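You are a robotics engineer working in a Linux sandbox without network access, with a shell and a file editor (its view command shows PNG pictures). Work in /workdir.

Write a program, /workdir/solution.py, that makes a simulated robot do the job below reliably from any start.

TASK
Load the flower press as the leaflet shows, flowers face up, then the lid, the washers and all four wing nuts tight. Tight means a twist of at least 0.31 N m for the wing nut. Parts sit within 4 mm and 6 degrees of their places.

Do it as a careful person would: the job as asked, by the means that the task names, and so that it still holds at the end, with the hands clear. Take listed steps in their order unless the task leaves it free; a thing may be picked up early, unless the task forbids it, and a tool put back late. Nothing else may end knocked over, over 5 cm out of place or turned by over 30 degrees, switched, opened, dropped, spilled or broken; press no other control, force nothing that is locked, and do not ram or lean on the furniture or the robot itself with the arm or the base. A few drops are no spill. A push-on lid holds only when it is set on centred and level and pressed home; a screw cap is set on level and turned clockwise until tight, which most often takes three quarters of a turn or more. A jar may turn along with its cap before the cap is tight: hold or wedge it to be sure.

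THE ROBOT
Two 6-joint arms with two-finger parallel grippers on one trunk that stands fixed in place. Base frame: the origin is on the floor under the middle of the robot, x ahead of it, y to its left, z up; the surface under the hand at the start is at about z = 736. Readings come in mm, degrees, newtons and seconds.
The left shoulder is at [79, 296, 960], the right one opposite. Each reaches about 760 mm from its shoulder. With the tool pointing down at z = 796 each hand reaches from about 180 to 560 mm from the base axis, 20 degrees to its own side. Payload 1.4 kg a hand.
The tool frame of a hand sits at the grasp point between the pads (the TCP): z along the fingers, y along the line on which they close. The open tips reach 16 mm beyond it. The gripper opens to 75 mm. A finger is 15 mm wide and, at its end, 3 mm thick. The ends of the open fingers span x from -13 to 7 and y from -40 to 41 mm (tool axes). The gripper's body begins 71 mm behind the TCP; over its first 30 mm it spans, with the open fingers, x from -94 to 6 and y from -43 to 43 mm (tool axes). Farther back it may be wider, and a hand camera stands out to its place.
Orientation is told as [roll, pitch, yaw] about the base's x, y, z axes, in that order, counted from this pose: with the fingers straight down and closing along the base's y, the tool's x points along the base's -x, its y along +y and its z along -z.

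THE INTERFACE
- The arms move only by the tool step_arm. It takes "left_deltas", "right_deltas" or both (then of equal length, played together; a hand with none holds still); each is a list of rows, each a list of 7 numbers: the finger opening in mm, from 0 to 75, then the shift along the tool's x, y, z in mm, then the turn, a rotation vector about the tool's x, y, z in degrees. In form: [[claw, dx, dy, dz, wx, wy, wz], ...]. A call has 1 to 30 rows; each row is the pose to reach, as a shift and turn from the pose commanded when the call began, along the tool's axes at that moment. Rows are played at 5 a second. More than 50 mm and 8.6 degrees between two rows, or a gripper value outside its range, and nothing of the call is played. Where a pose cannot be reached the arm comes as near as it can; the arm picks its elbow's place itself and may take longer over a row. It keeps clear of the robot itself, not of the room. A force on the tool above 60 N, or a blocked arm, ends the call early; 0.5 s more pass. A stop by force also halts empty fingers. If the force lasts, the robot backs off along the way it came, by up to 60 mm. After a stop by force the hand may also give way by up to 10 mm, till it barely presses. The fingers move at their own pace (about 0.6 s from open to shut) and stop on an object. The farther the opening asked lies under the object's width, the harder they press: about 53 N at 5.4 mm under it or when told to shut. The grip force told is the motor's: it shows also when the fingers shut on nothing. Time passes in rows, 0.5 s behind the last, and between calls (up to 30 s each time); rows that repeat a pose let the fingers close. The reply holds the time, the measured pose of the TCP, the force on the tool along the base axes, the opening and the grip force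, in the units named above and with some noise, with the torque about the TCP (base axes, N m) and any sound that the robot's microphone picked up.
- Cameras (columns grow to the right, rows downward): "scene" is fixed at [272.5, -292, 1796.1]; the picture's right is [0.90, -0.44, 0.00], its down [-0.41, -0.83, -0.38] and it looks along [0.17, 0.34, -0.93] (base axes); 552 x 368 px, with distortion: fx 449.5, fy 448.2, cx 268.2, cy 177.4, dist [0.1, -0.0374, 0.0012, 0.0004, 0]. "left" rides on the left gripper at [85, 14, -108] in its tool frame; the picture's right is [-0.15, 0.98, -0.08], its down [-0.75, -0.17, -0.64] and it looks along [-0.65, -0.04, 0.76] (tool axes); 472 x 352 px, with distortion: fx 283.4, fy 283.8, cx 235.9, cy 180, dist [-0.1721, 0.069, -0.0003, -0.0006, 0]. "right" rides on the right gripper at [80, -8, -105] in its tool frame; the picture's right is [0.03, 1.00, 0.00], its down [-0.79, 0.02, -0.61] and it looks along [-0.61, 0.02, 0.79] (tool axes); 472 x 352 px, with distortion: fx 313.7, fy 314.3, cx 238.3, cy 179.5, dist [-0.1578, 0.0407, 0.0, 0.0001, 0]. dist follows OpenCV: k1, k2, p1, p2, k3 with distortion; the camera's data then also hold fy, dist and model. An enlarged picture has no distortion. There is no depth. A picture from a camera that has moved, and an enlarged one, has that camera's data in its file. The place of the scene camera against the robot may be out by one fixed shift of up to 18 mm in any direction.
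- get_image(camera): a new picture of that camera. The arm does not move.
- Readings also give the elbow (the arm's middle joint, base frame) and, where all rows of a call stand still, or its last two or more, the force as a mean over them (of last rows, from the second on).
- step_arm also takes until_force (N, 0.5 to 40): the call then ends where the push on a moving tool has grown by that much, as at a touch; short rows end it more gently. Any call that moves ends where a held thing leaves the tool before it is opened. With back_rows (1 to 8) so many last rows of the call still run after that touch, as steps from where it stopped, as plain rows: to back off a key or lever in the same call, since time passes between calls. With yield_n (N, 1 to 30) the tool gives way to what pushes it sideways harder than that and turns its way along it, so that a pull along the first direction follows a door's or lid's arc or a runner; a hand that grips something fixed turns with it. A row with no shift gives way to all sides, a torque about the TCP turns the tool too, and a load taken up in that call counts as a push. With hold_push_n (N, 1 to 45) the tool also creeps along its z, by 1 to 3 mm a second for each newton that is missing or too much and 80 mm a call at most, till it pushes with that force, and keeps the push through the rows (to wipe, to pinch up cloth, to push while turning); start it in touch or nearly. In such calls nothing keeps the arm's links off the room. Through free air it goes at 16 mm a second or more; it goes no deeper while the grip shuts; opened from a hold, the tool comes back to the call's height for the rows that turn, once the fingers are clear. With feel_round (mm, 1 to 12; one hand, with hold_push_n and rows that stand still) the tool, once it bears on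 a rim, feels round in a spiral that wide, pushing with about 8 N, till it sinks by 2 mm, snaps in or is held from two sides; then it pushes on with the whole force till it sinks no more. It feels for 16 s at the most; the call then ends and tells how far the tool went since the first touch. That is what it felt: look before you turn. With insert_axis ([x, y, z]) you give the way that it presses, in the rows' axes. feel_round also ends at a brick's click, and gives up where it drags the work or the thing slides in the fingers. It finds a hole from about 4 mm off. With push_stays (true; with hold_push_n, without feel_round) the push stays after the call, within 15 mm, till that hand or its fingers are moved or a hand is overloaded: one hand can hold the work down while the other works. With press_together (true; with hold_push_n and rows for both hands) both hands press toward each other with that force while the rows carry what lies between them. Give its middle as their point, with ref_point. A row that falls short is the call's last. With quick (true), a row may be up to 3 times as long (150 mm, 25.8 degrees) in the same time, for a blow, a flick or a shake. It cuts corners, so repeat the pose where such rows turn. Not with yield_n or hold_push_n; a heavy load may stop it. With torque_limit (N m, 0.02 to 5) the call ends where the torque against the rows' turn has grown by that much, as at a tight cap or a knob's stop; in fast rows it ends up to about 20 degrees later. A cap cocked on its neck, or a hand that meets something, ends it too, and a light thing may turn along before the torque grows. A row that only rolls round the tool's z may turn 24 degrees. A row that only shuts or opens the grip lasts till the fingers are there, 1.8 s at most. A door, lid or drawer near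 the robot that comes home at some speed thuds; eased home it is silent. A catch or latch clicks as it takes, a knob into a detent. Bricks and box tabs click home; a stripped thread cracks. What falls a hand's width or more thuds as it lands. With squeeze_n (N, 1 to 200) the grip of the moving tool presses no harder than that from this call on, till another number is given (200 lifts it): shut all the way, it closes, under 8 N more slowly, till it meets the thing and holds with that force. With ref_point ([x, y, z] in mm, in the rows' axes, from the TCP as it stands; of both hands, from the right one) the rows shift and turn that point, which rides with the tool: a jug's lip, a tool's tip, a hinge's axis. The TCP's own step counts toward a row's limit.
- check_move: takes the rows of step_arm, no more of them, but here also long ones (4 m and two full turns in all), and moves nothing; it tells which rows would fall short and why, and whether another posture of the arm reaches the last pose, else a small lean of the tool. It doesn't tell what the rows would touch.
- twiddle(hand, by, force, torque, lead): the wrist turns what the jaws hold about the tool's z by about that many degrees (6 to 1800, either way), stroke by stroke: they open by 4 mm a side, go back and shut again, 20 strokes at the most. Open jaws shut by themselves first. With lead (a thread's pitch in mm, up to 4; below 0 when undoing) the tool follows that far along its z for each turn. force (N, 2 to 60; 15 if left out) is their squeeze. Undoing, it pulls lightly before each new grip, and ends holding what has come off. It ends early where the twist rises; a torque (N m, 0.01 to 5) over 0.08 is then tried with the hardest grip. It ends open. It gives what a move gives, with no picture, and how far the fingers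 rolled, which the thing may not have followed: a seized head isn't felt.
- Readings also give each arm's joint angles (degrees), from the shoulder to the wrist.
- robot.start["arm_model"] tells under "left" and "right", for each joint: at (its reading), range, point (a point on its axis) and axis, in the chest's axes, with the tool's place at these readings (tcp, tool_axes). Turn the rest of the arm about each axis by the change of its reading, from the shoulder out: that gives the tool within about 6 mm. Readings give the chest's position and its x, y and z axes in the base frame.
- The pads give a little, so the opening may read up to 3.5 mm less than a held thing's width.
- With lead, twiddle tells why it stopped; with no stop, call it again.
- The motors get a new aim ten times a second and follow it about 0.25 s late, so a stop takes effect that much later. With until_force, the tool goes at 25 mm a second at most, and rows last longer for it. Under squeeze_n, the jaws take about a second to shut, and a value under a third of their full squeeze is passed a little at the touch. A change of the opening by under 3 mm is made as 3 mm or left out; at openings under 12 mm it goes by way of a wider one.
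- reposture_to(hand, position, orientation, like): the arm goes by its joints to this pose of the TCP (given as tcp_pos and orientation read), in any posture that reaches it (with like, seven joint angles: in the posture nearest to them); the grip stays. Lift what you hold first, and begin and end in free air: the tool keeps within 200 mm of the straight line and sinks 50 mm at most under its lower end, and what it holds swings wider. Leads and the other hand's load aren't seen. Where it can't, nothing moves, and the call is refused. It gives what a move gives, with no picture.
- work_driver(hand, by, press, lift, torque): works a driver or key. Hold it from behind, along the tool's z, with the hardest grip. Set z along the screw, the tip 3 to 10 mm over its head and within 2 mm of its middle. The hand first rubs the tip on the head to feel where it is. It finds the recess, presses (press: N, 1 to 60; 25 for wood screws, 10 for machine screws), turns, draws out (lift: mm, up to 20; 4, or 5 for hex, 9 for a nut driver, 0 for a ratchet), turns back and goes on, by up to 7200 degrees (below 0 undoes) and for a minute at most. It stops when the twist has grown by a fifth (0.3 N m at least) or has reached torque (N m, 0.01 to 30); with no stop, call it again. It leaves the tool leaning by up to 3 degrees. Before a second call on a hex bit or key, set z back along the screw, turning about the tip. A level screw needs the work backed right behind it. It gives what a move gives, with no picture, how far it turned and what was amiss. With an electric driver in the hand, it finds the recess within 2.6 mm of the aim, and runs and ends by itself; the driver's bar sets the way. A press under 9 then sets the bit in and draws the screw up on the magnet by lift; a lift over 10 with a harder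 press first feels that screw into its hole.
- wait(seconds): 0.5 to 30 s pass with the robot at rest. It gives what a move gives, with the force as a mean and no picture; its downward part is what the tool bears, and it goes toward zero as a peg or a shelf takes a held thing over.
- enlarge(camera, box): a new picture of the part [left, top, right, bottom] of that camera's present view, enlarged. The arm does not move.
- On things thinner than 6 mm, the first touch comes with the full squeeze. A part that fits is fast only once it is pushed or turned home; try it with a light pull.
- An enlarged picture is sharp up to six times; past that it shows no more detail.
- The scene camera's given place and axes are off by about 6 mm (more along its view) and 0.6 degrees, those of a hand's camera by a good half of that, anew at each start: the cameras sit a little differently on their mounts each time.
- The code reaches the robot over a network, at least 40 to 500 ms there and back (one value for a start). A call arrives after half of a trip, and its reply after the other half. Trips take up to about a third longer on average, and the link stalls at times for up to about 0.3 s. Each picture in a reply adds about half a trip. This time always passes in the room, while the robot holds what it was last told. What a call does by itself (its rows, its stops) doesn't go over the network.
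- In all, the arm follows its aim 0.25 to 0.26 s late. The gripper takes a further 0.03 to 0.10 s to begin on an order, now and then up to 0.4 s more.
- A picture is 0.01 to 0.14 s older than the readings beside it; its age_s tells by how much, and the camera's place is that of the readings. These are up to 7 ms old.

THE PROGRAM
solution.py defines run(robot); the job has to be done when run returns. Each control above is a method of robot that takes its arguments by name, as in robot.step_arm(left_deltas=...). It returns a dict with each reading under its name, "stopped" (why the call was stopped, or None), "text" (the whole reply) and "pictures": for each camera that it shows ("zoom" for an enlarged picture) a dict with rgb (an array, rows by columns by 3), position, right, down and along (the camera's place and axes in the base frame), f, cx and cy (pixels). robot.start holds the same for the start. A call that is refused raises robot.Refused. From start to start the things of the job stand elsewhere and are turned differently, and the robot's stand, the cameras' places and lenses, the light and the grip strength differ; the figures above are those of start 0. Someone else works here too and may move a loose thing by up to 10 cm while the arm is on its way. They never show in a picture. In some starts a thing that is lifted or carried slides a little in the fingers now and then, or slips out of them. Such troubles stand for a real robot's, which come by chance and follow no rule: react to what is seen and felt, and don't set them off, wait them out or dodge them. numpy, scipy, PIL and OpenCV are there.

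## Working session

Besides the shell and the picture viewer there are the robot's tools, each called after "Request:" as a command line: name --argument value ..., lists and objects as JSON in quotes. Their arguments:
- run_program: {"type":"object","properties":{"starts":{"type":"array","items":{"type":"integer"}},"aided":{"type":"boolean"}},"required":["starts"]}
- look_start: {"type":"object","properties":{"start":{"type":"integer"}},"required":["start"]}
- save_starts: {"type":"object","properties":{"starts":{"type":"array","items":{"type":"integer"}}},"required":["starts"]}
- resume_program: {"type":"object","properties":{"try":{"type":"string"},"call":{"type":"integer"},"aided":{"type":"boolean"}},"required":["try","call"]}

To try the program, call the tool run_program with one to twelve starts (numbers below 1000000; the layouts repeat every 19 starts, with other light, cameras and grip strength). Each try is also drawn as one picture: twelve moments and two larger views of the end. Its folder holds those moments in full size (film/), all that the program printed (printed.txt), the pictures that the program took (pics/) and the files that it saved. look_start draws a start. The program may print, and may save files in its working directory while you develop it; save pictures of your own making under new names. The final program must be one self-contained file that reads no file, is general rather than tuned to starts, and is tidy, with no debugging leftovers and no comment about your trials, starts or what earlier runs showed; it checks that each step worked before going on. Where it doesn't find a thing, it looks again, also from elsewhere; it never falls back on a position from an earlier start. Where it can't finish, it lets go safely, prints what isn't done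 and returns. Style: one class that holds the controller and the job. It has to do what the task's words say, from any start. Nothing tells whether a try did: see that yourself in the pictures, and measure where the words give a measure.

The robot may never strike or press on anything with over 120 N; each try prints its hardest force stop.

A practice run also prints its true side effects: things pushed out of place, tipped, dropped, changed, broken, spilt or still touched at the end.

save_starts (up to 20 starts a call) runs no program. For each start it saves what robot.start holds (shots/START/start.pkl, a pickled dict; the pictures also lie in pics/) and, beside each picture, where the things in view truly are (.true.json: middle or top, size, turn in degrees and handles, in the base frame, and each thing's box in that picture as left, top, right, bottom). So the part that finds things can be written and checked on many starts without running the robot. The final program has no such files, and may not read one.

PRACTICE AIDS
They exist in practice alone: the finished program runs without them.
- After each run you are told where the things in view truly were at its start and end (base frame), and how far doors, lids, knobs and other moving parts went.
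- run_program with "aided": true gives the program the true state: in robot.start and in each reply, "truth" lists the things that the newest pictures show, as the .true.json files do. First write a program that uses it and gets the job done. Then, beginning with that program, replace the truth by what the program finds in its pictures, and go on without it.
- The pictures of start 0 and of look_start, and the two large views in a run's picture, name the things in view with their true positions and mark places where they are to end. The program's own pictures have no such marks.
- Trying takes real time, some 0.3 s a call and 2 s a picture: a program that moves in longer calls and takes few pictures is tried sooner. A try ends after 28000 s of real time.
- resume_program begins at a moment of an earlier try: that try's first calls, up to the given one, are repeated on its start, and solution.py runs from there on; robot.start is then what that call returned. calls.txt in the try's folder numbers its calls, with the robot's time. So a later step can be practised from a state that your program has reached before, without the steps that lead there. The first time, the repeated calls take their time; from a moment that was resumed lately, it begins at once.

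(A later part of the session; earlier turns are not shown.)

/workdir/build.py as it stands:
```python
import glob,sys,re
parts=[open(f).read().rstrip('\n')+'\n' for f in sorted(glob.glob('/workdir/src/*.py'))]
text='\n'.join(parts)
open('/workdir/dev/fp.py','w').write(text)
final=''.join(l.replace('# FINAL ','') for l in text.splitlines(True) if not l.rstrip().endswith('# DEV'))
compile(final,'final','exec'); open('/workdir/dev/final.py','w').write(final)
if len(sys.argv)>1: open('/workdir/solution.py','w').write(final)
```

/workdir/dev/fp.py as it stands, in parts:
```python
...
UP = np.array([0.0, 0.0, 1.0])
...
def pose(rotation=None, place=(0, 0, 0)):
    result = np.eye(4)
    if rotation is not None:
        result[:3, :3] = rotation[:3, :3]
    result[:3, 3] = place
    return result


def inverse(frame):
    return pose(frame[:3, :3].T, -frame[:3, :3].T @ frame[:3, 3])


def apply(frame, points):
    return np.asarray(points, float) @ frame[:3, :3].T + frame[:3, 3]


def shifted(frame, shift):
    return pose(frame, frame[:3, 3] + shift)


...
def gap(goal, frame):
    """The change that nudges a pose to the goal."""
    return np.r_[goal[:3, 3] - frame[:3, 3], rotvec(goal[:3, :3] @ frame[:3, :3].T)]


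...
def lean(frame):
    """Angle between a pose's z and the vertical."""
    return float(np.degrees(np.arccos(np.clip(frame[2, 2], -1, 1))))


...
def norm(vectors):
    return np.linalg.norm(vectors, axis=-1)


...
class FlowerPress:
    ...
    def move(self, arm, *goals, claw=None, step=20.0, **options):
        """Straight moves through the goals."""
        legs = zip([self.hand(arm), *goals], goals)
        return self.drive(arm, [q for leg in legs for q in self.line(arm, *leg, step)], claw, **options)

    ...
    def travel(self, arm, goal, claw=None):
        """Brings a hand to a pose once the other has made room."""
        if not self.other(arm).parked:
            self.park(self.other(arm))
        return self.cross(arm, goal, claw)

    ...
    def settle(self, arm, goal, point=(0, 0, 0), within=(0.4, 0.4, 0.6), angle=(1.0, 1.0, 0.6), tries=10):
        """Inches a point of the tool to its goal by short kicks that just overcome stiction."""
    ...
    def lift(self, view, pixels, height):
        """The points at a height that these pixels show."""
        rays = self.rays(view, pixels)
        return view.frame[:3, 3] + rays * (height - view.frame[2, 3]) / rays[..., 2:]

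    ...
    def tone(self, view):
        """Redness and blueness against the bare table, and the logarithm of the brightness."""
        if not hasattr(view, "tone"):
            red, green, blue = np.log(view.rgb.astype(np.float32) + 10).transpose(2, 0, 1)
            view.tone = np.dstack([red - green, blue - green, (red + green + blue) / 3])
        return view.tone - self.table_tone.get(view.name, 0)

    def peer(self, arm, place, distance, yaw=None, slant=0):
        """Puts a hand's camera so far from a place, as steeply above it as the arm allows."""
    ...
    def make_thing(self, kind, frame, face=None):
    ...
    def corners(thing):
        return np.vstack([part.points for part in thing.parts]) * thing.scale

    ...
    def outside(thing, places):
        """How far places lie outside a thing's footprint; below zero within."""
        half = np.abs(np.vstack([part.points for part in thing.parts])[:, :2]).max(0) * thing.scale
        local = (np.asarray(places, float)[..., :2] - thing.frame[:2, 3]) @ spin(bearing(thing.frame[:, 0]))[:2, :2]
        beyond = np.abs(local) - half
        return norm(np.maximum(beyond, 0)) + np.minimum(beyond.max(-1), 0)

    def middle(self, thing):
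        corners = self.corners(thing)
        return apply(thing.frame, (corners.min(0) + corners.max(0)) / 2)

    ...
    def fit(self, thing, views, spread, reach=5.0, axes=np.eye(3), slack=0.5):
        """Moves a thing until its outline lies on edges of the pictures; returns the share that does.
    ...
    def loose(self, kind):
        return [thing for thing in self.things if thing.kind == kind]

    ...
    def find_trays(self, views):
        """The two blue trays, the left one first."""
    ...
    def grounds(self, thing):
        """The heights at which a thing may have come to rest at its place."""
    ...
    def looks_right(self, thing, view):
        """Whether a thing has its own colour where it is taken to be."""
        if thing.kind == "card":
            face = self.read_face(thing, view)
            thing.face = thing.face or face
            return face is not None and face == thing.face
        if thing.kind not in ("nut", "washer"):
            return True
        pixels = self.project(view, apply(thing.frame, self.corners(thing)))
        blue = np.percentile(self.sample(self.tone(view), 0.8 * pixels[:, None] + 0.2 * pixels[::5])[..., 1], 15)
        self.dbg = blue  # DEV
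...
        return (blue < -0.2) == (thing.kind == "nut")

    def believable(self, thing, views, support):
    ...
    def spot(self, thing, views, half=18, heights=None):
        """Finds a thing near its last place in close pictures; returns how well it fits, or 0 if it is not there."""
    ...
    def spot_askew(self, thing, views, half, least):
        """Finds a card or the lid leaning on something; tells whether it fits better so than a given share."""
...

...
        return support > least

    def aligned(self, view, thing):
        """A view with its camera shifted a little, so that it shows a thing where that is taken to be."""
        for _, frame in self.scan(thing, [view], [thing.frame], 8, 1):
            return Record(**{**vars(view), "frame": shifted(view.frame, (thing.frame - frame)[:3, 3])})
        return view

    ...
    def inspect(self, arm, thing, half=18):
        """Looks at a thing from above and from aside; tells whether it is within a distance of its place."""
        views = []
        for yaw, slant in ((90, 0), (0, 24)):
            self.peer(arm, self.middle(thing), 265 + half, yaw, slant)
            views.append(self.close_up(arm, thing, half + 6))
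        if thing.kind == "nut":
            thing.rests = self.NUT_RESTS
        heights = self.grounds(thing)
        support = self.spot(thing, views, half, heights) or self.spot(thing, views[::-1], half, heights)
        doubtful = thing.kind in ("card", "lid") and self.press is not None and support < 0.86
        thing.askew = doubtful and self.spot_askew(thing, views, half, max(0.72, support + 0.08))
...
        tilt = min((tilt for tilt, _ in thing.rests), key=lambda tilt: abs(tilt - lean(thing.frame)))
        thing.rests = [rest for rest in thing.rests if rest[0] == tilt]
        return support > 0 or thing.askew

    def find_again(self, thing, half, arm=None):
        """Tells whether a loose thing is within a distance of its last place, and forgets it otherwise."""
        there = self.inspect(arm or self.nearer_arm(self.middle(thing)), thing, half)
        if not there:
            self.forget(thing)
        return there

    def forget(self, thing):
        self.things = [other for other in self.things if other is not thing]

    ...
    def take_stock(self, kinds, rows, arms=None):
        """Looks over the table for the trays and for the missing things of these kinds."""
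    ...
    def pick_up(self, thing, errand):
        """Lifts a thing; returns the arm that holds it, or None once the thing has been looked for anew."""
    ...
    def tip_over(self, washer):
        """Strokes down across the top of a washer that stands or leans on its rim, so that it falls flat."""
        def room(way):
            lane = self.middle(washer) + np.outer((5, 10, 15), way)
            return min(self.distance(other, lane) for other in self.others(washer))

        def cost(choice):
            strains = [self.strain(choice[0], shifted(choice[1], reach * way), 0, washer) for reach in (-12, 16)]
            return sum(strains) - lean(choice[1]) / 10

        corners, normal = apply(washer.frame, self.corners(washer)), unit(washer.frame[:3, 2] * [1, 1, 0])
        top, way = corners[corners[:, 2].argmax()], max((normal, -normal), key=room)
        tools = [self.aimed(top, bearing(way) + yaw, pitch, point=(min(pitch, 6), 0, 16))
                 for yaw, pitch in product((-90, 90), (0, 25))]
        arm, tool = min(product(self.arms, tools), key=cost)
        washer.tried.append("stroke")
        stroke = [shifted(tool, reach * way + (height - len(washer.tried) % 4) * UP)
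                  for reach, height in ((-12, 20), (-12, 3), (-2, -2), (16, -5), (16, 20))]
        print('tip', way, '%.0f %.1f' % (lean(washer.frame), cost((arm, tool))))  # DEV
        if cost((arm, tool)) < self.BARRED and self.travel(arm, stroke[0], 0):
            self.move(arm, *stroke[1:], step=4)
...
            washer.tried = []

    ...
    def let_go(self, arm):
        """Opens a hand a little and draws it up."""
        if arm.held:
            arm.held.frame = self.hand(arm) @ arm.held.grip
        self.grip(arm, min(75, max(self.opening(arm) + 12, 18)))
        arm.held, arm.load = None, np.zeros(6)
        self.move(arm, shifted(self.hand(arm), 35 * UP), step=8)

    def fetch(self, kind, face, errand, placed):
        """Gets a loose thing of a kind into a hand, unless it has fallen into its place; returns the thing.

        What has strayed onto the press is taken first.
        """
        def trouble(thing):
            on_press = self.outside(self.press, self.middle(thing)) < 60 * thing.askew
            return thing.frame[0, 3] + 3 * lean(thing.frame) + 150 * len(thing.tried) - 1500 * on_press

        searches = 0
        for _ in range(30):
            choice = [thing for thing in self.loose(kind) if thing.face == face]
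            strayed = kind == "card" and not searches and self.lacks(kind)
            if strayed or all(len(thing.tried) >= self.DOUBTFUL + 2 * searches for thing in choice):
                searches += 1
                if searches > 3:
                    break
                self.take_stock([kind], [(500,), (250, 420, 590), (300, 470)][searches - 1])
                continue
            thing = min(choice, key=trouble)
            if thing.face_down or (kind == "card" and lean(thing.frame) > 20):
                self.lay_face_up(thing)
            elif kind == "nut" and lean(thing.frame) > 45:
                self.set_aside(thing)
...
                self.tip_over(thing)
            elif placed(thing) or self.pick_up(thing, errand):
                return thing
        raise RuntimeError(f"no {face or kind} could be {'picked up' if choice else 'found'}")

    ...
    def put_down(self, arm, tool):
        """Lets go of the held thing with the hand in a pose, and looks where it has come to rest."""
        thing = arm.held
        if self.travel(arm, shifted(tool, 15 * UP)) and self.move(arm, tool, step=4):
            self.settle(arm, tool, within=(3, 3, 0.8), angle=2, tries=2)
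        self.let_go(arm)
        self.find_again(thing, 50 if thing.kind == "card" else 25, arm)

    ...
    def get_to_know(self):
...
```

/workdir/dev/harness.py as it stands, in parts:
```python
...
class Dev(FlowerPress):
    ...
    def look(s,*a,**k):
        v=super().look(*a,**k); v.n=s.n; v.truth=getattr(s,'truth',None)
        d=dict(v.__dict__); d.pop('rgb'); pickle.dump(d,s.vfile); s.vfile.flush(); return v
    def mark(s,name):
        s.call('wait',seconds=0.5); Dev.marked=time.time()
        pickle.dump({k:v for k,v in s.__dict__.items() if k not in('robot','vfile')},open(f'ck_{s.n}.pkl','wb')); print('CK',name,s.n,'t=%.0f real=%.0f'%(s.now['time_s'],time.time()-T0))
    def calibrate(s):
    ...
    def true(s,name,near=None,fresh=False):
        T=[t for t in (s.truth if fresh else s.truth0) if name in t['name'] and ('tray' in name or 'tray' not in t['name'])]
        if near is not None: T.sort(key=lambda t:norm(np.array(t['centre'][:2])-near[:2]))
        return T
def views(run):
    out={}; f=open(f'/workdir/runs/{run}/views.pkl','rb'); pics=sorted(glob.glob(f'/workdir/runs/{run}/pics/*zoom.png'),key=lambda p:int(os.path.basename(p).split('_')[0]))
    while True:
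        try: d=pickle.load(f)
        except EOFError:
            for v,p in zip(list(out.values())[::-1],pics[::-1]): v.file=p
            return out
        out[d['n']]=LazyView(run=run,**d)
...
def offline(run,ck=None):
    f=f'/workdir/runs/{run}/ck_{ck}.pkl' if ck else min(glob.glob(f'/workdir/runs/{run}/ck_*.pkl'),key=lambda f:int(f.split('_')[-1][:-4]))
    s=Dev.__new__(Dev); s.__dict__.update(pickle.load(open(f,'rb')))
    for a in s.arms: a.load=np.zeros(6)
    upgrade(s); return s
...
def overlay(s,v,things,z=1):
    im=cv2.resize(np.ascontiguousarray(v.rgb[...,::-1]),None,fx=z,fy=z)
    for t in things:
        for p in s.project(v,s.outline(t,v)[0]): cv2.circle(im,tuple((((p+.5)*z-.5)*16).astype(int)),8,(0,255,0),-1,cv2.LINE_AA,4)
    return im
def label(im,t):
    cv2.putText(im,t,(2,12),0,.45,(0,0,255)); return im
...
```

View /workdir/tmp/s.png

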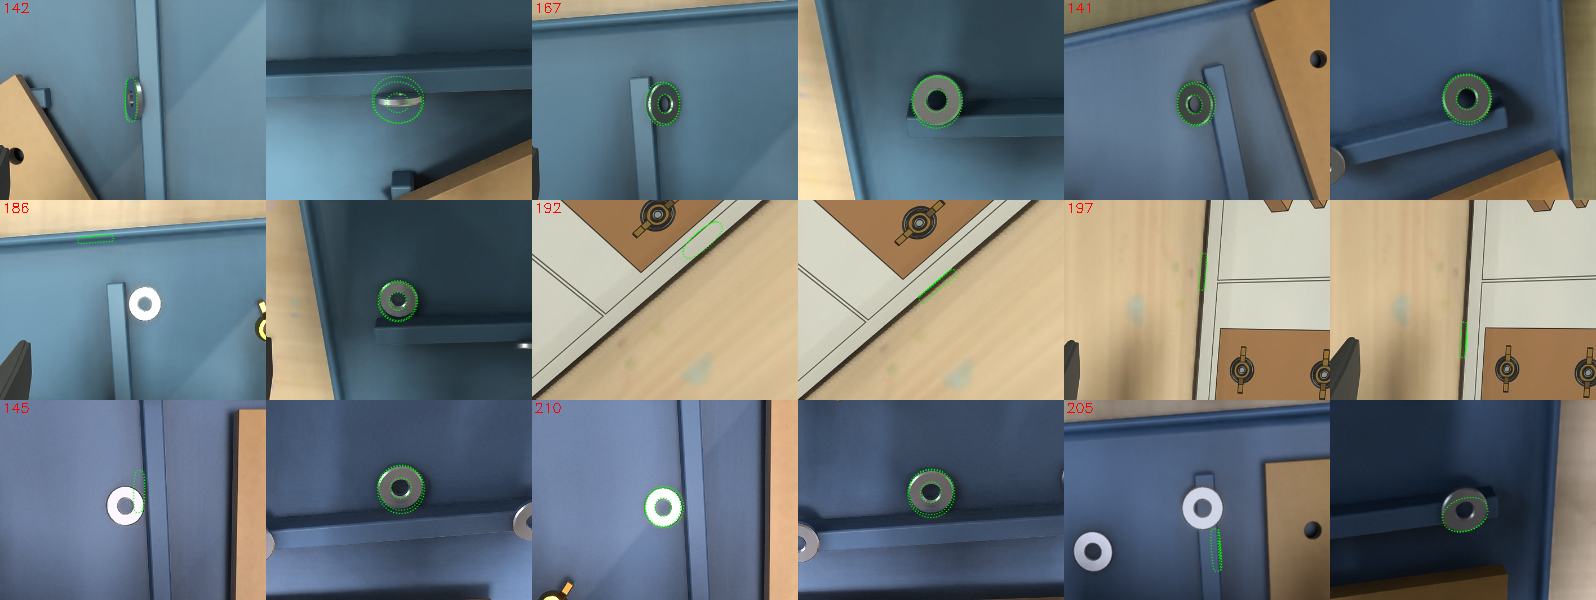

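```bash
cd /workdir && python3 - <<'E'
import sys; sys.path.insert(0,'/workdir/dev'); from ed import *
sub('55','''        thing.rests, heights = self.NUT_RESTS if thing.kind == "nut" else [(0, 0)], self.grounds(thing)
        support = self.spot(thing, views, half, heights) or self.spot(thing, views[::-1], half, heights)
        if thing.kind == "washer" and not support:
            thing.rests = self.ON_RIM
            support = self.spot(thing, views[::-1], half, [min(heights)])
        doubtful = thing.kind in ("card", "lid") and self.press is not None and support < 0.86
        thing.askew = doubtful and self.spot_askew(thing, views, half, max(0.72, support + 0.08))
''','''        if thing.kind == "nut":
            thing.rests = self.NUT_RESTS
        heights = self.grounds(thing)
        support = self.spot(thing, views, half, heights) or self.spot(thing, views[::-1], half, heights)
        doubtful = thing.kind in ("card", "lid") and self.press is not None and support < 0.86
        thing.askew = doubtful and self.spot_askew(thing, views, half, max(0.72, support + 0.08))
        if thing.kind == "washer" and support < 0.72 and self.outside(self.parts_tray, self.middle(thing)) < half:
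            thing.askew = self.spot_on_rim(thing, views, half, support + 0.1)
''')
sub('55','''    def aligned(self, view, thing):
''','''    def spot_on_rim(self, washer, views, half, least):
        """Finds a washer standing or leaning in its tray; tells whether it fits better so than a given share."""
        found = [(least, washer.frame)]
        for order in (1, -1):
            washer.frame, washer.rests = found[0][1], self.ON_RIM
            support = self.spot(washer, views[::order], half, [self.table + self.TRAY_FLOOR])
            if lean(washer.frame) > 30 and self.outside(self.parts_tray, self.middle(washer)) < -5:
                found.append((support, washer.frame))
        support, washer.frame = max(found, key=lambda pair: pair[0])
        washer.rests = [(0, 0)]
        return support > least

    def aligned(self, view, thing):
''')
sub('55','''        self.dbg = blue  # DEV
        return (blue < -0.2) == (thing.kind == "nut")
''','''        self.dbg = blue  # DEV
        if thing.rests == self.ON_RIM:
            return -0.2 < blue < np.median(self.tone(view)[..., 1]) - 0.08
        return (blue < -0.2) == (thing.kind == "nut")
''')
sub('60','''            elif kind == "washer" and lean(thing.frame) > 25:''','''            elif kind == "washer" and thing.askew:''')
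sub('60','''        if self.find_again(washer, 35) and lean(washer.frame) < 25:''','''        if self.find_again(washer, 35) and not washer.askew:''')
E
python3 build.py; cat > tmp/w3.py <<'E'
import sys; sys.path.insert(0,'/workdir/dev')
from harness import *
cases=[('049_start10',112,142),('049_start10',112,167),('049_start7',114,141),('049_start10',112,186),('049_start10',112,192),('049_start10',112,197),('049_start5',116,145),('049_start5',116,210),('049_start0',114,205)]
for run,ck,n in cases:
    s=offline(run,ck); V=views(run); ks=[k for k in V if k<=n][-2:]; vs=[V[k] for k in ks]
    s.things=[t for t in s.things if t.kind!='washer']
    v=vs[0]; p=s.lift(v,np.array(v.rgb.shape[1::-1])/2,s.table+14)
    w=s.make_thing('washer',pose(None,p))
    log=[]; lr=s.looks_right
    def spy(t,v):
        r=lr(t,v); log.append('%s:%.2f'%((s.middle(t)-p)[:2].round().astype(int),s.dbg-np.median(s.tone(v)[...,1]))); return r
    s.looks_right=spy
    print(run,n,s.spot_on_rim(w,vs,25,0.1),(s.middle(w)-UP*s.table).round(1),'%.0f'%lean(w.frame),*log[:10])
E
python3 tmp/w3.py
```

```text
049_start10 142 True [ 559.2 -252.6   12.4] 89 [1 0]:-0.10
049_start10 167 True [ 557.8 -315.8    9.8] 47 [1 2]:-0.13 [3 2]:-0.19 [3 2]:-0.19 [ 17 -27]:0.01 [ 17 -27]:-0.28 [ 19 -27]:0.01 [ 19 -27]:-0.29
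049_start7 141 True [ 527.9 -167.3   10.2] 39 [ 0 -2]:-0.19 [0 0]:-0.29 [26 25]:-0.67 [-1 -1]:-0.29
049_start10 186 False [ 558.6 -318.8   15.5] 0 [ 23 -27]:0.01 [ 23 -27]:-0.01 [ 22 -22]:-0.01 [ 22 -22]:-0.00 [ 19 -22]:-0.01 [ 19 -22]:-0.00 [ 24 -21]:-0.01 [ 24 -21]:-0.00 [-5  2]:-0.17 [ 19 -27]:-0.00
049_start10 192 False [750.9 -27.9  15.5] 0 [11  1]:0.13 [11  1]:-0.15 [11 -8]:0.13 [11 -8]:-0.09 [11 -5]:0.13 [11 -5]:-0.10 [ 10 -21]:0.13 [ 10 -21]:0.13 [10 18]:0.13 [10 18]:0.13
049_start10 197 False [753.3 -10.9  15.5] 0 [  4 -12]:0.00 [  4 -12]:0.01 [  4 -25]:-0.02 [  4 -25]:-0.00 [2 4]:-0.00 [2 4]:0.02 [ 1 13]:-0.03 [ 1 13]:0.01 [ 15 -22]:0.06 [ 15 -22]:-0.03
049_start5 145 True [ 561.4 -153.6   12.1] 89 [-3 -3]:-0.18 [2 4]:-0.17 [ 4 -5]:-0.18 [-3 -2]:-0.24 [ 8 -1]:-0.00 [ 8 -1]:-0.17 [ 8 -4]:-0.00 [ 8 -4]:-0.17 [-2 -1]:-0.24
049_start5 210 True [ 571.2 -214.4   11.4] 43 [ 0 -3]:-0.21 [ 9 -3]:-0.06 [ 9 -3]:-0.00 [-1 -2]:-0.23 [10 -1]:-0.00 [10 -1]:-0.21 [12 -9]:0.01 [12 -9]:-0.21 [10  2]:-0.01 [10  2]:-0.21
049_start0 205 True [528.1 -52.   12.4] 96 [  9 -21]:-0.05 [  9 -21]:-0.01 [  3 -21]:-0.00 [  3 -21]:-0.05 [7 1]:-0.27 [6 2]:-0.27 [6 1]:-0.27
```

```bash
cd /workdir && python3 - <<'E'
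import sys; sys.path.insert(0,'/workdir/dev'); from ed import *
sub('55','np.median(self.tone(view)[..., 1]) - 0.08','np.median(self.tone(view)[..., 1]) - 0.06')
E
python3 build.py; cat > solution.py <<'E'
import sys; sys.path.insert(0,'/workdir/dev')
from harness import *
def run(robot):
    sys.stdout=open('log.txt','w',buffering=1); Dev.budget=1900; Dev.between=1600; d=Dev(robot)
    try:
        d.calibrate(); d.get_to_know(); d.take_stock(['washer'],(500,),[d.right]); d.mark('stock')
        rng=np.random.default_rng(int(abs(d.scene_pose[0,3]))+1)
        def truth(p):
            d.peer(d.right,p,290,90,0); d.look(d.right); t=d.true('washer',p,True)[0]; print('  TRUE',t['centre'],t['yaw'],t['tilt'],d.n); return t
        ws=list(d.loose('washer')); homes=[]; d.KIT=dict(d.KIT,washer=len(ws))
        for k,w in enumerate(ws):
            w.face='done'
            if len(homes)>2 or d.outside(d.loose('lid')[0],d.middle(w))<14: continue
            home=w.frame; arm=d.pick_up(w,lambda a,*_:5*(a is d.left))
            if not arm: continue
            off=rng.uniform(4.8,8)*(-1 if d.outside(d.loose('lid')[0],d.middle(w))<45 else rng.choice([-1,1]))
            tool=shifted(w.taken_at,d.parts_tray.frame[:3,0]*off+UP*rng.uniform(0,3)+UP*4*(abs(w.taken_at[:3,1]@d.parts_tray.frame[:3,0])>.5)); print('DROP',off)
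            d.travel(arm,shifted(tool,15*UP)); d.move(arm,tool,step=4); d.settle(arm,tool,within=0.7,angle=2,tries=3); d.let_go(arm)
            truth(d.middle(w)); d.forget(w); homes.append(home)
        d.mark('dropped')
        while homes:
            w=d.fetch('washer',None,lambda a,*_:5*(a is d.left),lambda t:False); arm=next(a for a in d.arms if a.held)
            print('HELD',w.taken_at[:3,3],lean(w.frame),d.n); w.face='done'
            homes.sort(key=lambda h:-norm((h-w.frame)[:2,3])); d.put_down(arm,shifted(w.taken_at,homes.pop()[:3,3]-(w.taken_at@w.grip)[:3,3]+UP))
        d.mark('SUCCESS')
    except Exception: traceback.print_exc(file=sys.stdout); d.mark('fail')
E
```

```text
(no output)
```

Request:
run_program --starts '[0,5,7,10,8,4]' --aided true

```text
start 0: the program ran to its end; ended at 956 s after 542 calls; force stops 0; side effects: none; picture: runs/050_start0/film.png
truly, at the start (base frame, mm): flower press base middle [547.0, 99.0, 772.0], turned 51.0 degrees; spacer card middle [609.0, 291.0, 751.0], turned -102.0 degrees; daisy blotter middle [679.0, 271.0, 751.0], turned 69.0 degrees; spacer card middle [457.0, 327.0, 751.0], turned 71.0 degrees; pansy blotter middle [636.0, 433.0, 751.0], turned -86.0 degrees; spacer card middle [560.0, 447.0, 751.0], turned 87.0 degrees; fern blotter middle [717.0, 417.0, 751.0], turned 83.0 degrees; spacer card middle [535.0, 310.0, 751.0], turned -102.0 degrees; flower press lid middle [602.0, -122.0, 767.0], turned -94.0 degrees; thick washer middle [534.0, -56.0, 752.0], turned -92.0 degrees; thick washer middle [532.0, -107.0, 752.0], turned 79.0 degrees; thick washer middle [529.0, -166.0, 752.0], turned -96.0 degrees; thick washer middle [525.0, -224.0, 752.0], turned -68.0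 degrees; wing nut middle [404.0, -6.0, 742.0], turned 14.0 degrees; wing nut middle [448.0, -288.0, 742.0], turned 86.0 degrees; wing nut middle [386.0, -202.0, 741.0], turned -60.0 degrees
truly, at the end (base frame, mm): flower press base middle [547.0, 99.0, 772.0], turned 51.0 degrees; spacer card middle [609.0, 291.0, 751.0], turned -102.0 degrees; daisy blotter middle [679.0, 271.0, 751.0], turned 69.0 degrees; spacer card middle [457.0, 327.0, 751.0], turned 71.0 degrees; pansy blotter middle [636.0, 433.0, 751.0], turned -86.0 degrees; spacer card middle [560.0, 447.0, 751.0], turned 87.0 degrees; fern blotter middle [717.0, 417.0, 751.0], turned 83.0 degrees; spacer card middle [535.0, 310.0, 751.0], turned -102.0 degrees; flower press lid middle [606.0, -118.0, 767.0], turned -85.0 degrees; thick washer middle [542.0, -56.0, 741.0], turned -70.0 degrees; thick washer middle [535.0, -115.0, 752.0], turned 88.0 degrees; thick washer middle [527.0, -168.0, 741.0], turned -102.0 degrees; thick washer middle [525.0, -226.0, 741.0], turned -107.0 degrees; wing nut middle [404.0, -6.0, 742.0], turned 14.0 degrees; wing nut middle [448.0, -295.0, 742.0], turned 74.0 degrees; wing nut middle [460.0, -218.0, 749.0], turned 178.0 degrees

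start 5: the program ran to its end; ended at 1313 s after 761 calls; force stops 0; side effects: none; picture: runs/050_start5/film.png
truly, at the start (base frame, mm): flower press base middle [514.0, 19.0, 778.0], turned -158.0 degrees; spacer card middle [510.0, 232.0, 760.0], turned -86.0 degrees; daisy blotter middle [664.0, 246.0, 760.0], turned 96.0 degrees; spacer card middle [570.0, 378.0, 760.0], turned 89.0 degrees; pansy blotter middle [491.0, 372.0, 760.0], turned -84.0 degrees; spacer card middle [593.0, 242.0, 760.0], turned 98.0 degrees; fern blotter middle [438.0, 223.0, 760.0], turned 84.0 degrees; spacer card middle [645.0, 394.0, 760.0], turned 100.0 degrees; flower press lid middle [640.0, -186.0, 773.0], turned 98.0 degrees; thick washer middle [547.0, -109.0, 759.0], turned -75.0 degrees; thick washer middle [558.0, -158.0, 759.0], turned -81.0 degrees; thick washer middle [567.0, -214.0, 759.0], turned 101.0 degrees; thick washer middle [574.0, -264.0, 759.0], turned 84.0 degrees; wing nut middle [454.0, 87.0, 752.0], turned -82.0 degrees; wing nut middle [478.0, -201.0, 756.0], turned 68.0 degrees; wing nut middle [406.0, -181.0, 752.0], turned 177.0 degrees
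truly, at the end (base frame, mm): flower press base middle [514.0, 19.0, 778.0], turned -158.0 degrees; spacer card middle [510.0, 232.0, 760.0], turned -86.0 degrees; daisy blotter middle [664.0, 246.0, 760.0], turned 96.0 degrees; spacer card middle [570.0, 378.0, 760.0], turned 89.0 degrees; pansy blotter middle [491.0, 372.0, 760.0], turned -84.0 degrees; spacer card middle [593.0, 242.0, 760.0], turned 98.0 degrees; fern blotter middle [438.0, 223.0, 760.0], turned 84.0 degrees; spacer card middle [645.0, 394.0, 760.0], turned 100.0 degrees; flower press lid middle [656.0, -175.0, 773.0], turned 99.0 degrees; thick washer middle [563.0, -101.0, 759.0], turned -73.0 degrees; thick washer middle [561.0, -152.0, 749.0], turned -93.0 degrees; thick washer middle [548.0, -190.0, 749.0], turned 105.0 degrees; thick washer middle [559.0, -159.0, 752.0], turned 108.0 degrees; wing nut middle [454.0, 87.0, 752.0], turned -82.0 degrees; wing nut middle [495.0, -194.0, 756.0], turned 69.0 degrees; wing nut middle [406.0, -181.0, 752.0], turned 177.0 degrees

start 7: the program ran to its end; ended at 1231 s after 734 calls; force stops 0; side effects: none; picture: runs/050_start7/film.png
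truly, at the start (base frame, mm): flower press base middle [550.0, -29.0, 772.0], turned -172.0 degrees; spacer card middle [544.0, 323.0, 750.0], turned 92.0 degrees; daisy blotter middle [627.0, 328.0, 750.0], turned -92.0 degrees; spacer card middle [624.0, 175.0, 750.0], turned 102.0 degrees; pansy blotter middle [388.0, 174.0, 750.0], turned 96.0 degrees; spacer card middle [471.0, 320.0, 750.0], turned 98.0 degrees; fern blotter middle [549.0, 174.0, 750.0], turned -75.0 degrees; spacer card middle [469.0, 178.0, 750.0], turned 105.0 degrees; flower press lid middle [625.0, -170.0, 764.0], turned 116.0 degrees; thick washer middle [533.0, -156.0, 749.0], turned -67.0 degrees; thick washer middle [553.0, -212.0, 749.0], turned -73.0 degrees; thick washer middle [570.0, -269.0, 749.0], turned 97.0 degrees; thick washer middle [586.0, -319.0, 749.0], turned -79.0 degrees; wing nut middle [367.0, -112.0, 743.0], turned -9.0 degrees; wing nut middle [352.0, -293.0, 743.0], turned 158.0 degrees; wing nut middle [462.0, -236.0, 747.0], turned 49.0 degrees
truly, at the end (base frame, mm): flower press base middle [550.0, -29.0, 772.0], turned -172.0 degrees; spacer card middle [544.0, 323.0, 750.0], turned 92.0 degrees; daisy blotter middle [627.0, 328.0, 750.0], turned -92.0 degrees; spacer card middle [624.0, 175.0, 750.0], turned 102.0 degrees; pansy blotter middle [388.0, 174.0, 750.0], turned 96.0 degrees; spacer card middle [471.0, 320.0, 750.0], turned 98.0 degrees; fern blotter middle [549.0, 174.0, 750.0], turned -75.0 degrees; spacer card middle [469.0, 178.0, 750.0], turned 105.0 degrees; flower press lid middle [577.0, -167.0, 764.0], turned 98.0 degrees; thick washer middle [512.0, -139.0, 739.0], turned -71.0 degrees; thick washer middle [511.0, -194.0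, 739.0], turned -84.0 degrees; thick washer middle [490.0, -251.0, 739.0], turned 74.0 degrees; thick washer middle [510.0, -303.0, 749.0], turned -90.0 degrees; wing nut middle [365.0, -99.0, 743.0], turned -7.0 degrees; wing nut middle [352.0, -293.0, 743.0], turned 158.0 degrees; wing nut middle [402.0, -198.0, 747.0], turned 38.0 degrees

start 10: the program ran to its end; ended at 1387 s after 663 calls; force stops 0; side effects: none; picture: runs/050_start10/film.png
truly, at the start (base frame, mm): flower press base middle [528.0, 14.0, 778.0], turned 104.0 degrees; spacer card middle [615.0, 334.0, 757.0], turned -89.0 degrees; daisy blotter middle [675.0, 176.0, 757.0], turned 75.0 degrees; spacer card middle [446.0, 204.0, 757.0], turned -107.0 degrees; pansy blotter middle [599.0, 193.0, 757.0], turned 81.0 degrees; spacer card middle [540.0, 346.0, 757.0], turned -98.0 degrees; fern blotter middle [694.0, 329.0, 757.0], turned 104.0 degrees; spacer card middle [523.0, 197.0, 757.0], turned 88.0 degrees; flower press lid middle [606.0, -173.0, 774.0], turned -52.0 degrees; thick washer middle [552.0, -204.0, 757.0], turned -80.0 degrees; thick washer middle [562.0, -260.0, 757.0], turned -80.0 degrees; wing nut middle [457.0, -170.0, 754.0], turned 93.0 degrees; wing nut middle [482.0, -242.0, 751.0], turned -167.0 degrees; wing nut middle [413.0, -314.0, 748.0], turned 78.0 degrees; wing nut middle [494.0, -320.0, 754.0], turned -58.0 degrees; wing nut tray middle [569.0, -230.0, 749.0], turned -80.0 degrees
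truly, at the end (base frame, mm): flower press base middle [528.0, 14.0, 778.0], turned 104.0 degrees; spacer card middle [615.0, 334.0, 757.0], turned -89.0 degrees; daisy blotter middle [675.0, 176.0, 757.0], turned 75.0 degrees; spacer card middle [446.0, 204.0, 757.0], turned -107.0 degrees; pansy blotter middle [599.0, 193.0, 757.0], turned 81.0 degrees; spacer card middle [540.0, 346.0, 757.0], turned -98.0 degrees; fern blotter middle [694.0, 329.0, 757.0], turned 104.0 degrees; flower press lid middle [620.0, -185.0, 774.0], turned -50.0 degrees; thick washer middle [543.0, -149.0, 757.0], turned -89.0 degrees; thick washer middle [551.0, -204.0, 757.0], turned -81.0 degrees; thick washer middle [561.0, -262.0, 757.0], turned -51.0 degrees; thick washer middle [573.0, -322.0, 757.0], turned -109.0 degrees; wing nut middle [456.0, -168.0, 754.0], turned 93.0 degrees; wing nut middle [480.0, -241.0, 751.0], turned -167.0 degrees; wing nut middle [413.0, -314.0, 748.0], turned 78.0 degrees; wing nut middle [491.0, -319.0, 754.0], turned -58.0 degrees

start 8: the program ran to its end; ended at 527 s after 342 calls; force stops 0; side effects: none; picture: runs/050_start8/film.png
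truly, at the start (base frame, mm): flower press base middle [527.0, 5.0, 780.0], turned -180.0 degrees; spacer card middle [550.0, 395.0, 759.0], turned 76.0 degrees; daisy blotter middle [481.0, 246.0, 759.0], turned -84.0 degrees; spacer card middle [565.0, 248.0, 759.0], turned 95.0 degrees; fern blotter middle [477.0, 396.0, 759.0], turned -95.0 degrees; spacer card middle [404.0, 243.0, 759.0], turned -75.0 degrees; pansy blotter middle [636.0, 252.0, 759.0], turned 98.0 degrees; spacer card middle [636.0, 399.0, 759.0], turned -87.0 degrees; flower press lid middle [655.0, -147.0, 774.0], turned -156.0 degrees; thick washer middle [553.0, -118.0, 760.0], turned -86.0 degrees; thick washer middle [557.0, -177.0, 760.0], turned 102.0 degrees; thick washer middle [561.0, -228.0, 760.0], turned 85.0 degrees; thick washer middle [565.0, -285.0, 760.0], turned -85.0 degrees; wing nut middle [475.0, -124.0, 757.0], turned 111.0 degrees; wing nut middle [412.0, -264.0, 752.0], turned 13.0 degrees; wing nut middle [439.0, -198.0, 752.0], turned -54.0 degrees
truly, at the end (base frame, mm): flower press base middle [527.0, 5.0, 780.0], turned -180.0 degrees; spacer card middle [550.0, 395.0, 759.0], turned 76.0 degrees; daisy blotter middle [481.0, 246.0, 759.0], turned -84.0 degrees; spacer card middle [565.0, 248.0, 759.0], turned 95.0 degrees; fern blotter middle [477.0, 396.0, 759.0], turned -95.0 degrees; spacer card middle [404.0, 243.0, 759.0], turned -75.0 degrees; pansy blotter middle [636.0, 252.0, 759.0], turned 98.0 degrees; spacer card middle [636.0, 399.0, 759.0], turned -87.0 degrees; flower press lid middle [656.0, -146.0, 774.0], turned -152.0 degrees; thick washer middle [565.0, -120.0, 749.0], turned -76.0 degrees; thick washer middle [560.0, -182.0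, 760.0], turned 106.0 degrees; thick washer middle [554.0, -229.0, 749.0], turned 86.0 degrees; thick washer middle [563.0, -288.0, 749.0], turned -66.0 degrees; wing nut middle [475.0, -135.0, 757.0], turned 115.0 degrees; wing nut middle [412.0, -264.0, 752.0], turned 13.0 degrees; wing nut middle [438.0, -198.0, 752.0], turned -55.0 degrees

start 4: the program ran to its end; ended at 597 s after 368 calls; force stops 0; side effects: none; picture: runs/050_start4/film.png
truly, at the start (base frame, mm): flower press base middle [517.0, 9.0, 781.0], turned 95.0 degrees; spacer card middle [440.0, 213.0, 759.0], turned -104.0 degrees; daisy blotter middle [650.0, 171.0, 759.0], turned -87.0 degrees; spacer card middle [578.0, 187.0, 759.0], turned 86.0 degrees; pansy blotter middle [603.0, 325.0, 759.0], turned -109.0 degrees; spacer card middle [529.0, 335.0, 759.0], turned 69.0 degrees; fern blotter middle [672.0, 310.0, 759.0], turned 78.0 degrees; spacer card middle [510.0, 200.0, 759.0], turned 81.0 degrees; flower press lid middle [575.0, -191.0, 777.0], turned -20.0 degrees; thick washer middle [506.0, -137.0, 760.0], turned -99.0 degrees; thick washer middle [503.0, -251.0, 760.0], turned 86.0 degrees; thick washer middle [501.0, -301.0, 760.0], turned -86.0 degrees; wing nut middle [383.0, -85.0, 750.0], turned 32.0 degrees; wing nut middle [355.0, -382.0, 750.0], turned 25.0 degrees; wing nut middle [357.0, -229.0, 750.0], turned -117.0 degrees; wing nut middle [413.0, -298.0, 757.0], turned -174.0 degrees
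truly, at the end (base frame, mm): flower press base middle [517.0, 9.0, 781.0], turned 95.0 degrees; spacer card middle [440.0, 213.0, 759.0], turned -104.0 degrees; daisy blotter middle [650.0, 171.0, 759.0], turned -87.0 degrees; spacer card middle [578.0, 187.0, 759.0], turned 86.0 degrees; pansy blotter middle [603.0, 325.0, 759.0], turned -109.0 degrees; spacer card middle [529.0, 335.0, 759.0], turned 69.0 degrees; fern blotter middle [672.0, 310.0, 759.0], turned 78.0 degrees; spacer card middle [510.0, 200.0, 759.0], turned 81.0 degrees; flower press lid middle [575.0, -189.0, 777.0], turned -21.0 degrees; thick washer middle [507.0, -134.0, 760.0], turned -99.0 degrees; thick washer middle [504.0, -251.0, 760.0], turned 112.0 degrees; thick washer middle [502.0, -301.0, 760.0], turned -129.0 degrees; wing nut middle [383.0, -85.0, 750.0], turned 32.0 degrees; wing nut middle [355.0, -382.0, 750.0], turned 25.0 degrees; wing nut middle [357.0, -229.0, 750.0], turned -117.0 degrees; wing nut middle [413.0, -294.0, 757.0], turned -174.0 degrees
```

```bash
cd /workdir; for r in $(ls -dt runs/* | head -6); do echo $r; grep -E 'TRUE|HELD|^tip|^draw|CK|Error|Trace|washer.*None' $r/log.txt; done
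```

```text
runs/050_start7
CK stock 114 t=185 real=178
  TRUE [523.0, -159.0, 744.0] -67.0 32 134
  TRUE [557.0, -273.0, 739.0] 86.0 0 152
  TRUE [539.0, -216.0, 739.0] -71.0 0 173
CK dropped 174 t=284 real=287
grasp washer [ 541.15 -225.04  740.18] None
grasp washer [ 557.99 -285.26  740.12] None
tip [-0.92 -0.4   0.  ] 36 -12.2
grasp washer [ 524.16 -169.09  740.16] None
grasp washer [ 523.63 -168.85  740.17] None
draw 17.9 [-40.   0.   0.] (119.99999999999999, 180.0)
grasp washer [ 539.78 -223.82  740.15] None
grasp washer [ 553.22 -257.68  740.17] None
draw 16.9 [-40.   0.   0.] (90.0, 180.0)
HELD [ 513.74 -224.22  754.54] 0.5516300642935521 291
grasp washer [ 559.12 -282.41  740.11] None
grasp washer [ 568.08 -314.34  740.11] None
draw 18.4 [-40.   0.   0.] (-90.00000000000001, 180.0)
draw 12.5 [-40.   0.   0.] (-59.99999999999999, 180.0)
HELD [ 459.52 -164.95  754.36] 1.0450622645995482 375
draw 17.0 [-40.   0.   0.] (90.0, 180.0)
draw 15.1 [-40.   0.   0.] (59.99999999999999, 180.0)
draw 16.6 [-6.95 39.39  0.  ] (-0.0, 180.0)
draw 15.2 [-20.   -34.64   0.  ] (-0.0, 180.0)
draw 16.9 [ 6.95 39.39  0.  ] (-0.0, 180.0)
Traceback (most recent call last):
KeyError: 'dev budget'
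CK fail 734 t=1230 real=1888
runs/050_start5
CK stock 116 t=194 real=185
  TRUE [562.0, -267.0, 749.0] 78.0 0 139
  TRUE [556.0, -216.0, 749.0] 101.0 0 158
  TRUE [550.0, -159.0, 749.0] -88.0 0 180
CK dropped 181 t=291 real=312
grasp washer [ 557.79 -161.74  748.54] None
grasp washer [ 567.4  -215.29  748.5 ] None
grasp washer [ 576.69 -264.92  748.48] None
grasp washer [ 556.72 -159.23  748.53] None
grasp washer [ 550.28 -119.32  748.53] None
draw 31.0 [-40.   0.   0.] (-0.0, 130.0)
grasp washer [ 567.38 -215.05  748.48] None
draw 32.1 [-40.   0.   0.] (-0.0, 130.0)
grasp washer [ 576.71 -265.74  748.48] None
draw 30.9 [-37.59 -13.68   0.  ] (90.0, 155.0)
HELD [ 546.98 -277.3   763.23] 0.3520898810157368 275
grasp washer [ 558.08 -158.91  748.51] None
draw 200.0 None False
grasp washer [ 567.51 -215.73  748.48] None
grasp washer [ 567.87 -253.34  748.47] None
draw 200.0 None False
grasp washer [ 568.48 -156.32  748.58] None
HELD [ 580.95 -264.89  764.86] 0.2873376457102108 419
tip [-0.99 -0.17 -0.  ] 74 848.7
tip [-1.   -0.09 -0.  ] 66 838.8
tip [-0.99 -0.14 -0.  ] 66 841.9
grasp washer [ 576.79 -147.7   748.54] None
tip [-0.99 -0.16 -0.  ] 75 845.7
grasp washer [ 560.11 -112.07  748.5 ] None
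grasp washer [ 574.   -190.86  748.5 ] None
draw 32.0 [-40.   0.   0.] (29.999999999999993, 130.0)
tip [-1.   -0.09 -0.  ] 64 844.1
grasp washer [ 569.12 -151.03  748.5 ] None
tip [-0.99 -0.16 -0.  ] 71 851.2
tip [-0.98 -0.2  -0.  ] 81 852.4
tip [-0.99 -0.15 -0.  ] 81 847.8
grasp washer [ 580.71 -210.4   748.56] None
grasp washer [ 579.49 -207.49  748.53] None
draw 34.7 [-30.64  25.71   0.  ] (-0.0, 130.0)
HELD [ 557.78 -205.34  763.59] 0.10959545829783474 752
CK SUCCESS 761 t=1312 real=1464
runs/050_start10
CK stock 158 t=338 real=290
  TRUE [540.0, -267.0, 747.0] -63.0 180 180
  TRUE [577.0, -322.0, 754.0] -78.0 67 208
grasp washer [ 502.04 -110.    756.67] None
CK dropped 213 t=441 real=423
tip [ 0.62 -0.79  0.  ] 102 195.6
HELD [ 526.86 -257.78  765.65] 0.25142543656967 354
tip [0.98 0.19 0.  ] 67 -10.5
HELD [ 583.77 -316.09  766.65] 0.2183652070866191 652
CK SUCCESS 663 t=1387 real=1325
runs/050_start0
CK stock 114 t=190 real=183
  TRUE [509.0, -224.0, 741.0] -115.0 180 154
  TRUE [514.0, -166.0, 741.0] -103.0 0 178
  TRUE [527.0, -56.0, 752.0] -86.0 0 216
CK dropped 217 t=339 real=376
grasp washer [ 523.72 -172.94  741.12] None
HELD [530.46 -52.23 768.93] 0.6250674913294076 302
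grasp washer [ 524.03 -173.01  741.06] None
grasp washer [ 521.91 -132.02  741.1 ] None
grasp washer [ 521.91 -210.81  741.1 ] None
draw 28.1 [-40.   0.   0.] (-0.0, 130.0)
grasp washer [ 531.82 -229.81  741.05] None
grasp washer [ 527.59 -171.82  741.08] None
grasp washer [ 521.96 -133.28  741.13] None
grasp washer [ 521.96 -212.07  741.13] None
draw 28.1 [-40.   0.   0.] (-0.0, 130.0)
grasp washer [ 532.87 -228.91  741.06] None
draw 19.5 [-40.   0.   0.] (-90.00000000000001, 180.0)
HELD [ 500.96 -229.44  756.25] 0.5839959764499927 365
grasp washer [ 528.17 -171.63  741.1 ] None
grasp washer [ 521.8  -132.63  741.14] None
draw 28.1 [-40.   0.   0.] (-0.0, 130.0)
grasp washer [ 531.8  -171.19  741.11] None
grasp washer [ 521.35 -131.7   741.12] None
draw 17.6 [-40.   0.   0.] (90.0, 180.0)
HELD [ 495.18 -171.11  756.35] 0.4235389744061208 531
CK SUCCESS 542 t=956 real=1094
runs/050_start4
CK stock 181 t=302 real=284
  TRUE [485.0, -254.0, 750.0] 111.0 180 207
  TRUE [514.0, -305.0, 750.0] -129.0 180 229
CK dropped 230 t=376 real=371
HELD [ 519.96 -295.27  765.92] 0.45373885790754465 310
grasp washer [ 485.67 -244.54  750.39] None
grasp washer [ 485.89 -242.54  750.41] None
grasp washer [ 479.72 -201.83  750.42] None
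draw 13.8 [-40.   0.   0.] (90.0, 180.0)
HELD [ 459.83 -241.78  765.43] 1.0796329679488463 357
CK SUCCESS 368 t=598 real=673
runs/050_start8
CK stock 114 t=178 real=175
  TRUE [548.0, -119.0, 760.0] -85.0 0 142
  TRUE [551.0, -232.0, 749.0] 86.0 0 175
  TRUE [570.0, -286.0, 760.0] -83.0 0 196
CK dropped 197 t=298 real=328
grasp washer [ 547.61 -245.98  749.78] None
HELD [ 548.07 -129.19  770.85] 0.40155100033857544 260
HELD [ 563.54 -305.9   770.53] 0.610950993268989 282
grasp washer [ 547.31 -245.89  749.74] None
grasp washer [ 542.29 -210.4   749.75] None
draw 21.0 [-37.59  13.68   0.  ] (-90.00000000000001, 180.0)
HELD [ 520.01 -236.12  765.16] 0.34973290667593643 331
CK SUCCESS 342 t=527 real=650
```

```bash
cd /workdir && cat > tmp/w4.py <<'E'
import sys; sys.path.insert(0,'/workdir/dev')
from harness import *
ims=[]
for run,ck0,ck in (('050_start7',114,174),('050_start5',116,181),('050_start0',114,217),('050_start4',181,230),('050_start8',114,197),('050_start10',158,213)):
    s=offline(run,ck0); T=s.parts_tray
    print(run,'scale %.3f'%s.scale,np.ptp(s.corners(T),axis=0)[:2],[apply(inverse(T.frame),w.frame[:3,3])[:2].round(1).tolist() for w in s.loose('washer')])
    s=offline(run,ck); V=views(run); T=s.parts_tray
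    ks=[k for k in V if k>ck]; sv=[V[k] for k in ks[:11]]
    T.frame=s.find_trays(sv)[-1].frame; f0=T.frame
    for j in (11,13):
        vs=[V[k] for k in ks[j:j+2]]; T.frame=f0
        a=overlay(s,vs[0],[T]); sup=s.fit(T,vs,[4,1,0,0,0,1.5],8,slack=1.0); print('   fit %.2f'%sup,gap(inverse(f0)@T.frame,np.eye(4))[[0,1,5]])
        ims+=[label(cv2.resize(a,(260,195)),run[-3:]),cv2.resize(overlay(s,vs[0],[T]),(260,195))]
while len(ims)%6: ims.append(ims[0]*0)
cv2.imwrite('/workdir/tmp/s.png',np.vstack([np.hstack(ims[i:i+6]) for i in range(0,len(ims),6)]))
E
python3 tmp/w4.py; grep -n -A14 'def relocate' src/70_arrange.py
```

```text
050_start7 scale 1.018 [252.83 254.04] [[-12.6, 82.5], [-10.3, -32.6], [-9.7, 25.9], [-9.2, -85.8]]
   fit 0.92 [-0.76  0.84  0.1 ]
   fit 0.94 [ 0.13 -0.04  0.18]
050_start5 scale 0.939 [234.01 236.76] [[-13.6, -82.3], [-10.4, -28.1], [-9.3, 28.5], [-8.8, 77.6]]
   fit 0.46 [-1.24  0.22 -0.4 ]
   fit 0.87 [-5.15 -0.   -0.27]
050_start0 scale 0.993 [243.81 246.92] [[-10.9, 30.0], [-13.4, -85.6], [-10.4, -29.0], [-10.4, 81.7]]
   fit 0.88 [ 0.36 -0.04 -0.55]
   fit 0.84 [-0.89 -1.59 -0.52]
050_start4 scale 1.009 [240.82 243.03] [[-9.8, -34.6], [-11.5, -84.5], [-11.5, 80.0]]
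   fit 0.93 [ 0.18 -0.28 -0.43]
   fit 0.94 [ 0.92  0.01 -0.48]
050_start8 scale 0.993 [238.95 241.65] [[-9.5, 76.7], [-11.0, -30.4], [-11.3, -88.0], [-9.6, 19.0]]
   fit 0.72 [ 0.63 -1.58 -0.24]
   fit 0.81 [ 0.2   0.08 -0.01]
050_start10 scale 0.980 [253.11 252.82] [[-11.5, -31.3], [-10.8, 26.2], [-11.6, -90.9], [-35.5, 122.4]]
   fit 0.78 [-2.91  0.47  0.15]
   fit 0.00 [0. 0. 0.]
79:    def relocate(self, thing, frame):
80-        """Notes that a thing has slid to a new pose, with all that lies on it."""
81-        frame = pose(spin(bearing(frame[:, 0])), np.r_[frame[:2, 3], thing.frame[2, 3]])
82-        for other in self.others(thing):
83-            if other.kind not in ("tray", "base") and self.outside(thing, self.middle(other)) < 0:
84-                other.frame = frame @ inverse(thing.frame) @ other.frame
85-        thing.frame = frame
86-
87-    def room_at(self, site):
88-        """How far the press would stand from the tray of parts and from a loose lid."""
89-        fixed = [thing for thing in self.things if thing.kind in ("tray", "lid") and thing is not self.card_tray]
90-        return min(self.outside(thing, self.footprint(self.press, site)).min() for thing in fixed)
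91-
92-    def loading_site(self):
93-        """A pose of the press in which both hands can set parts on it."""
```

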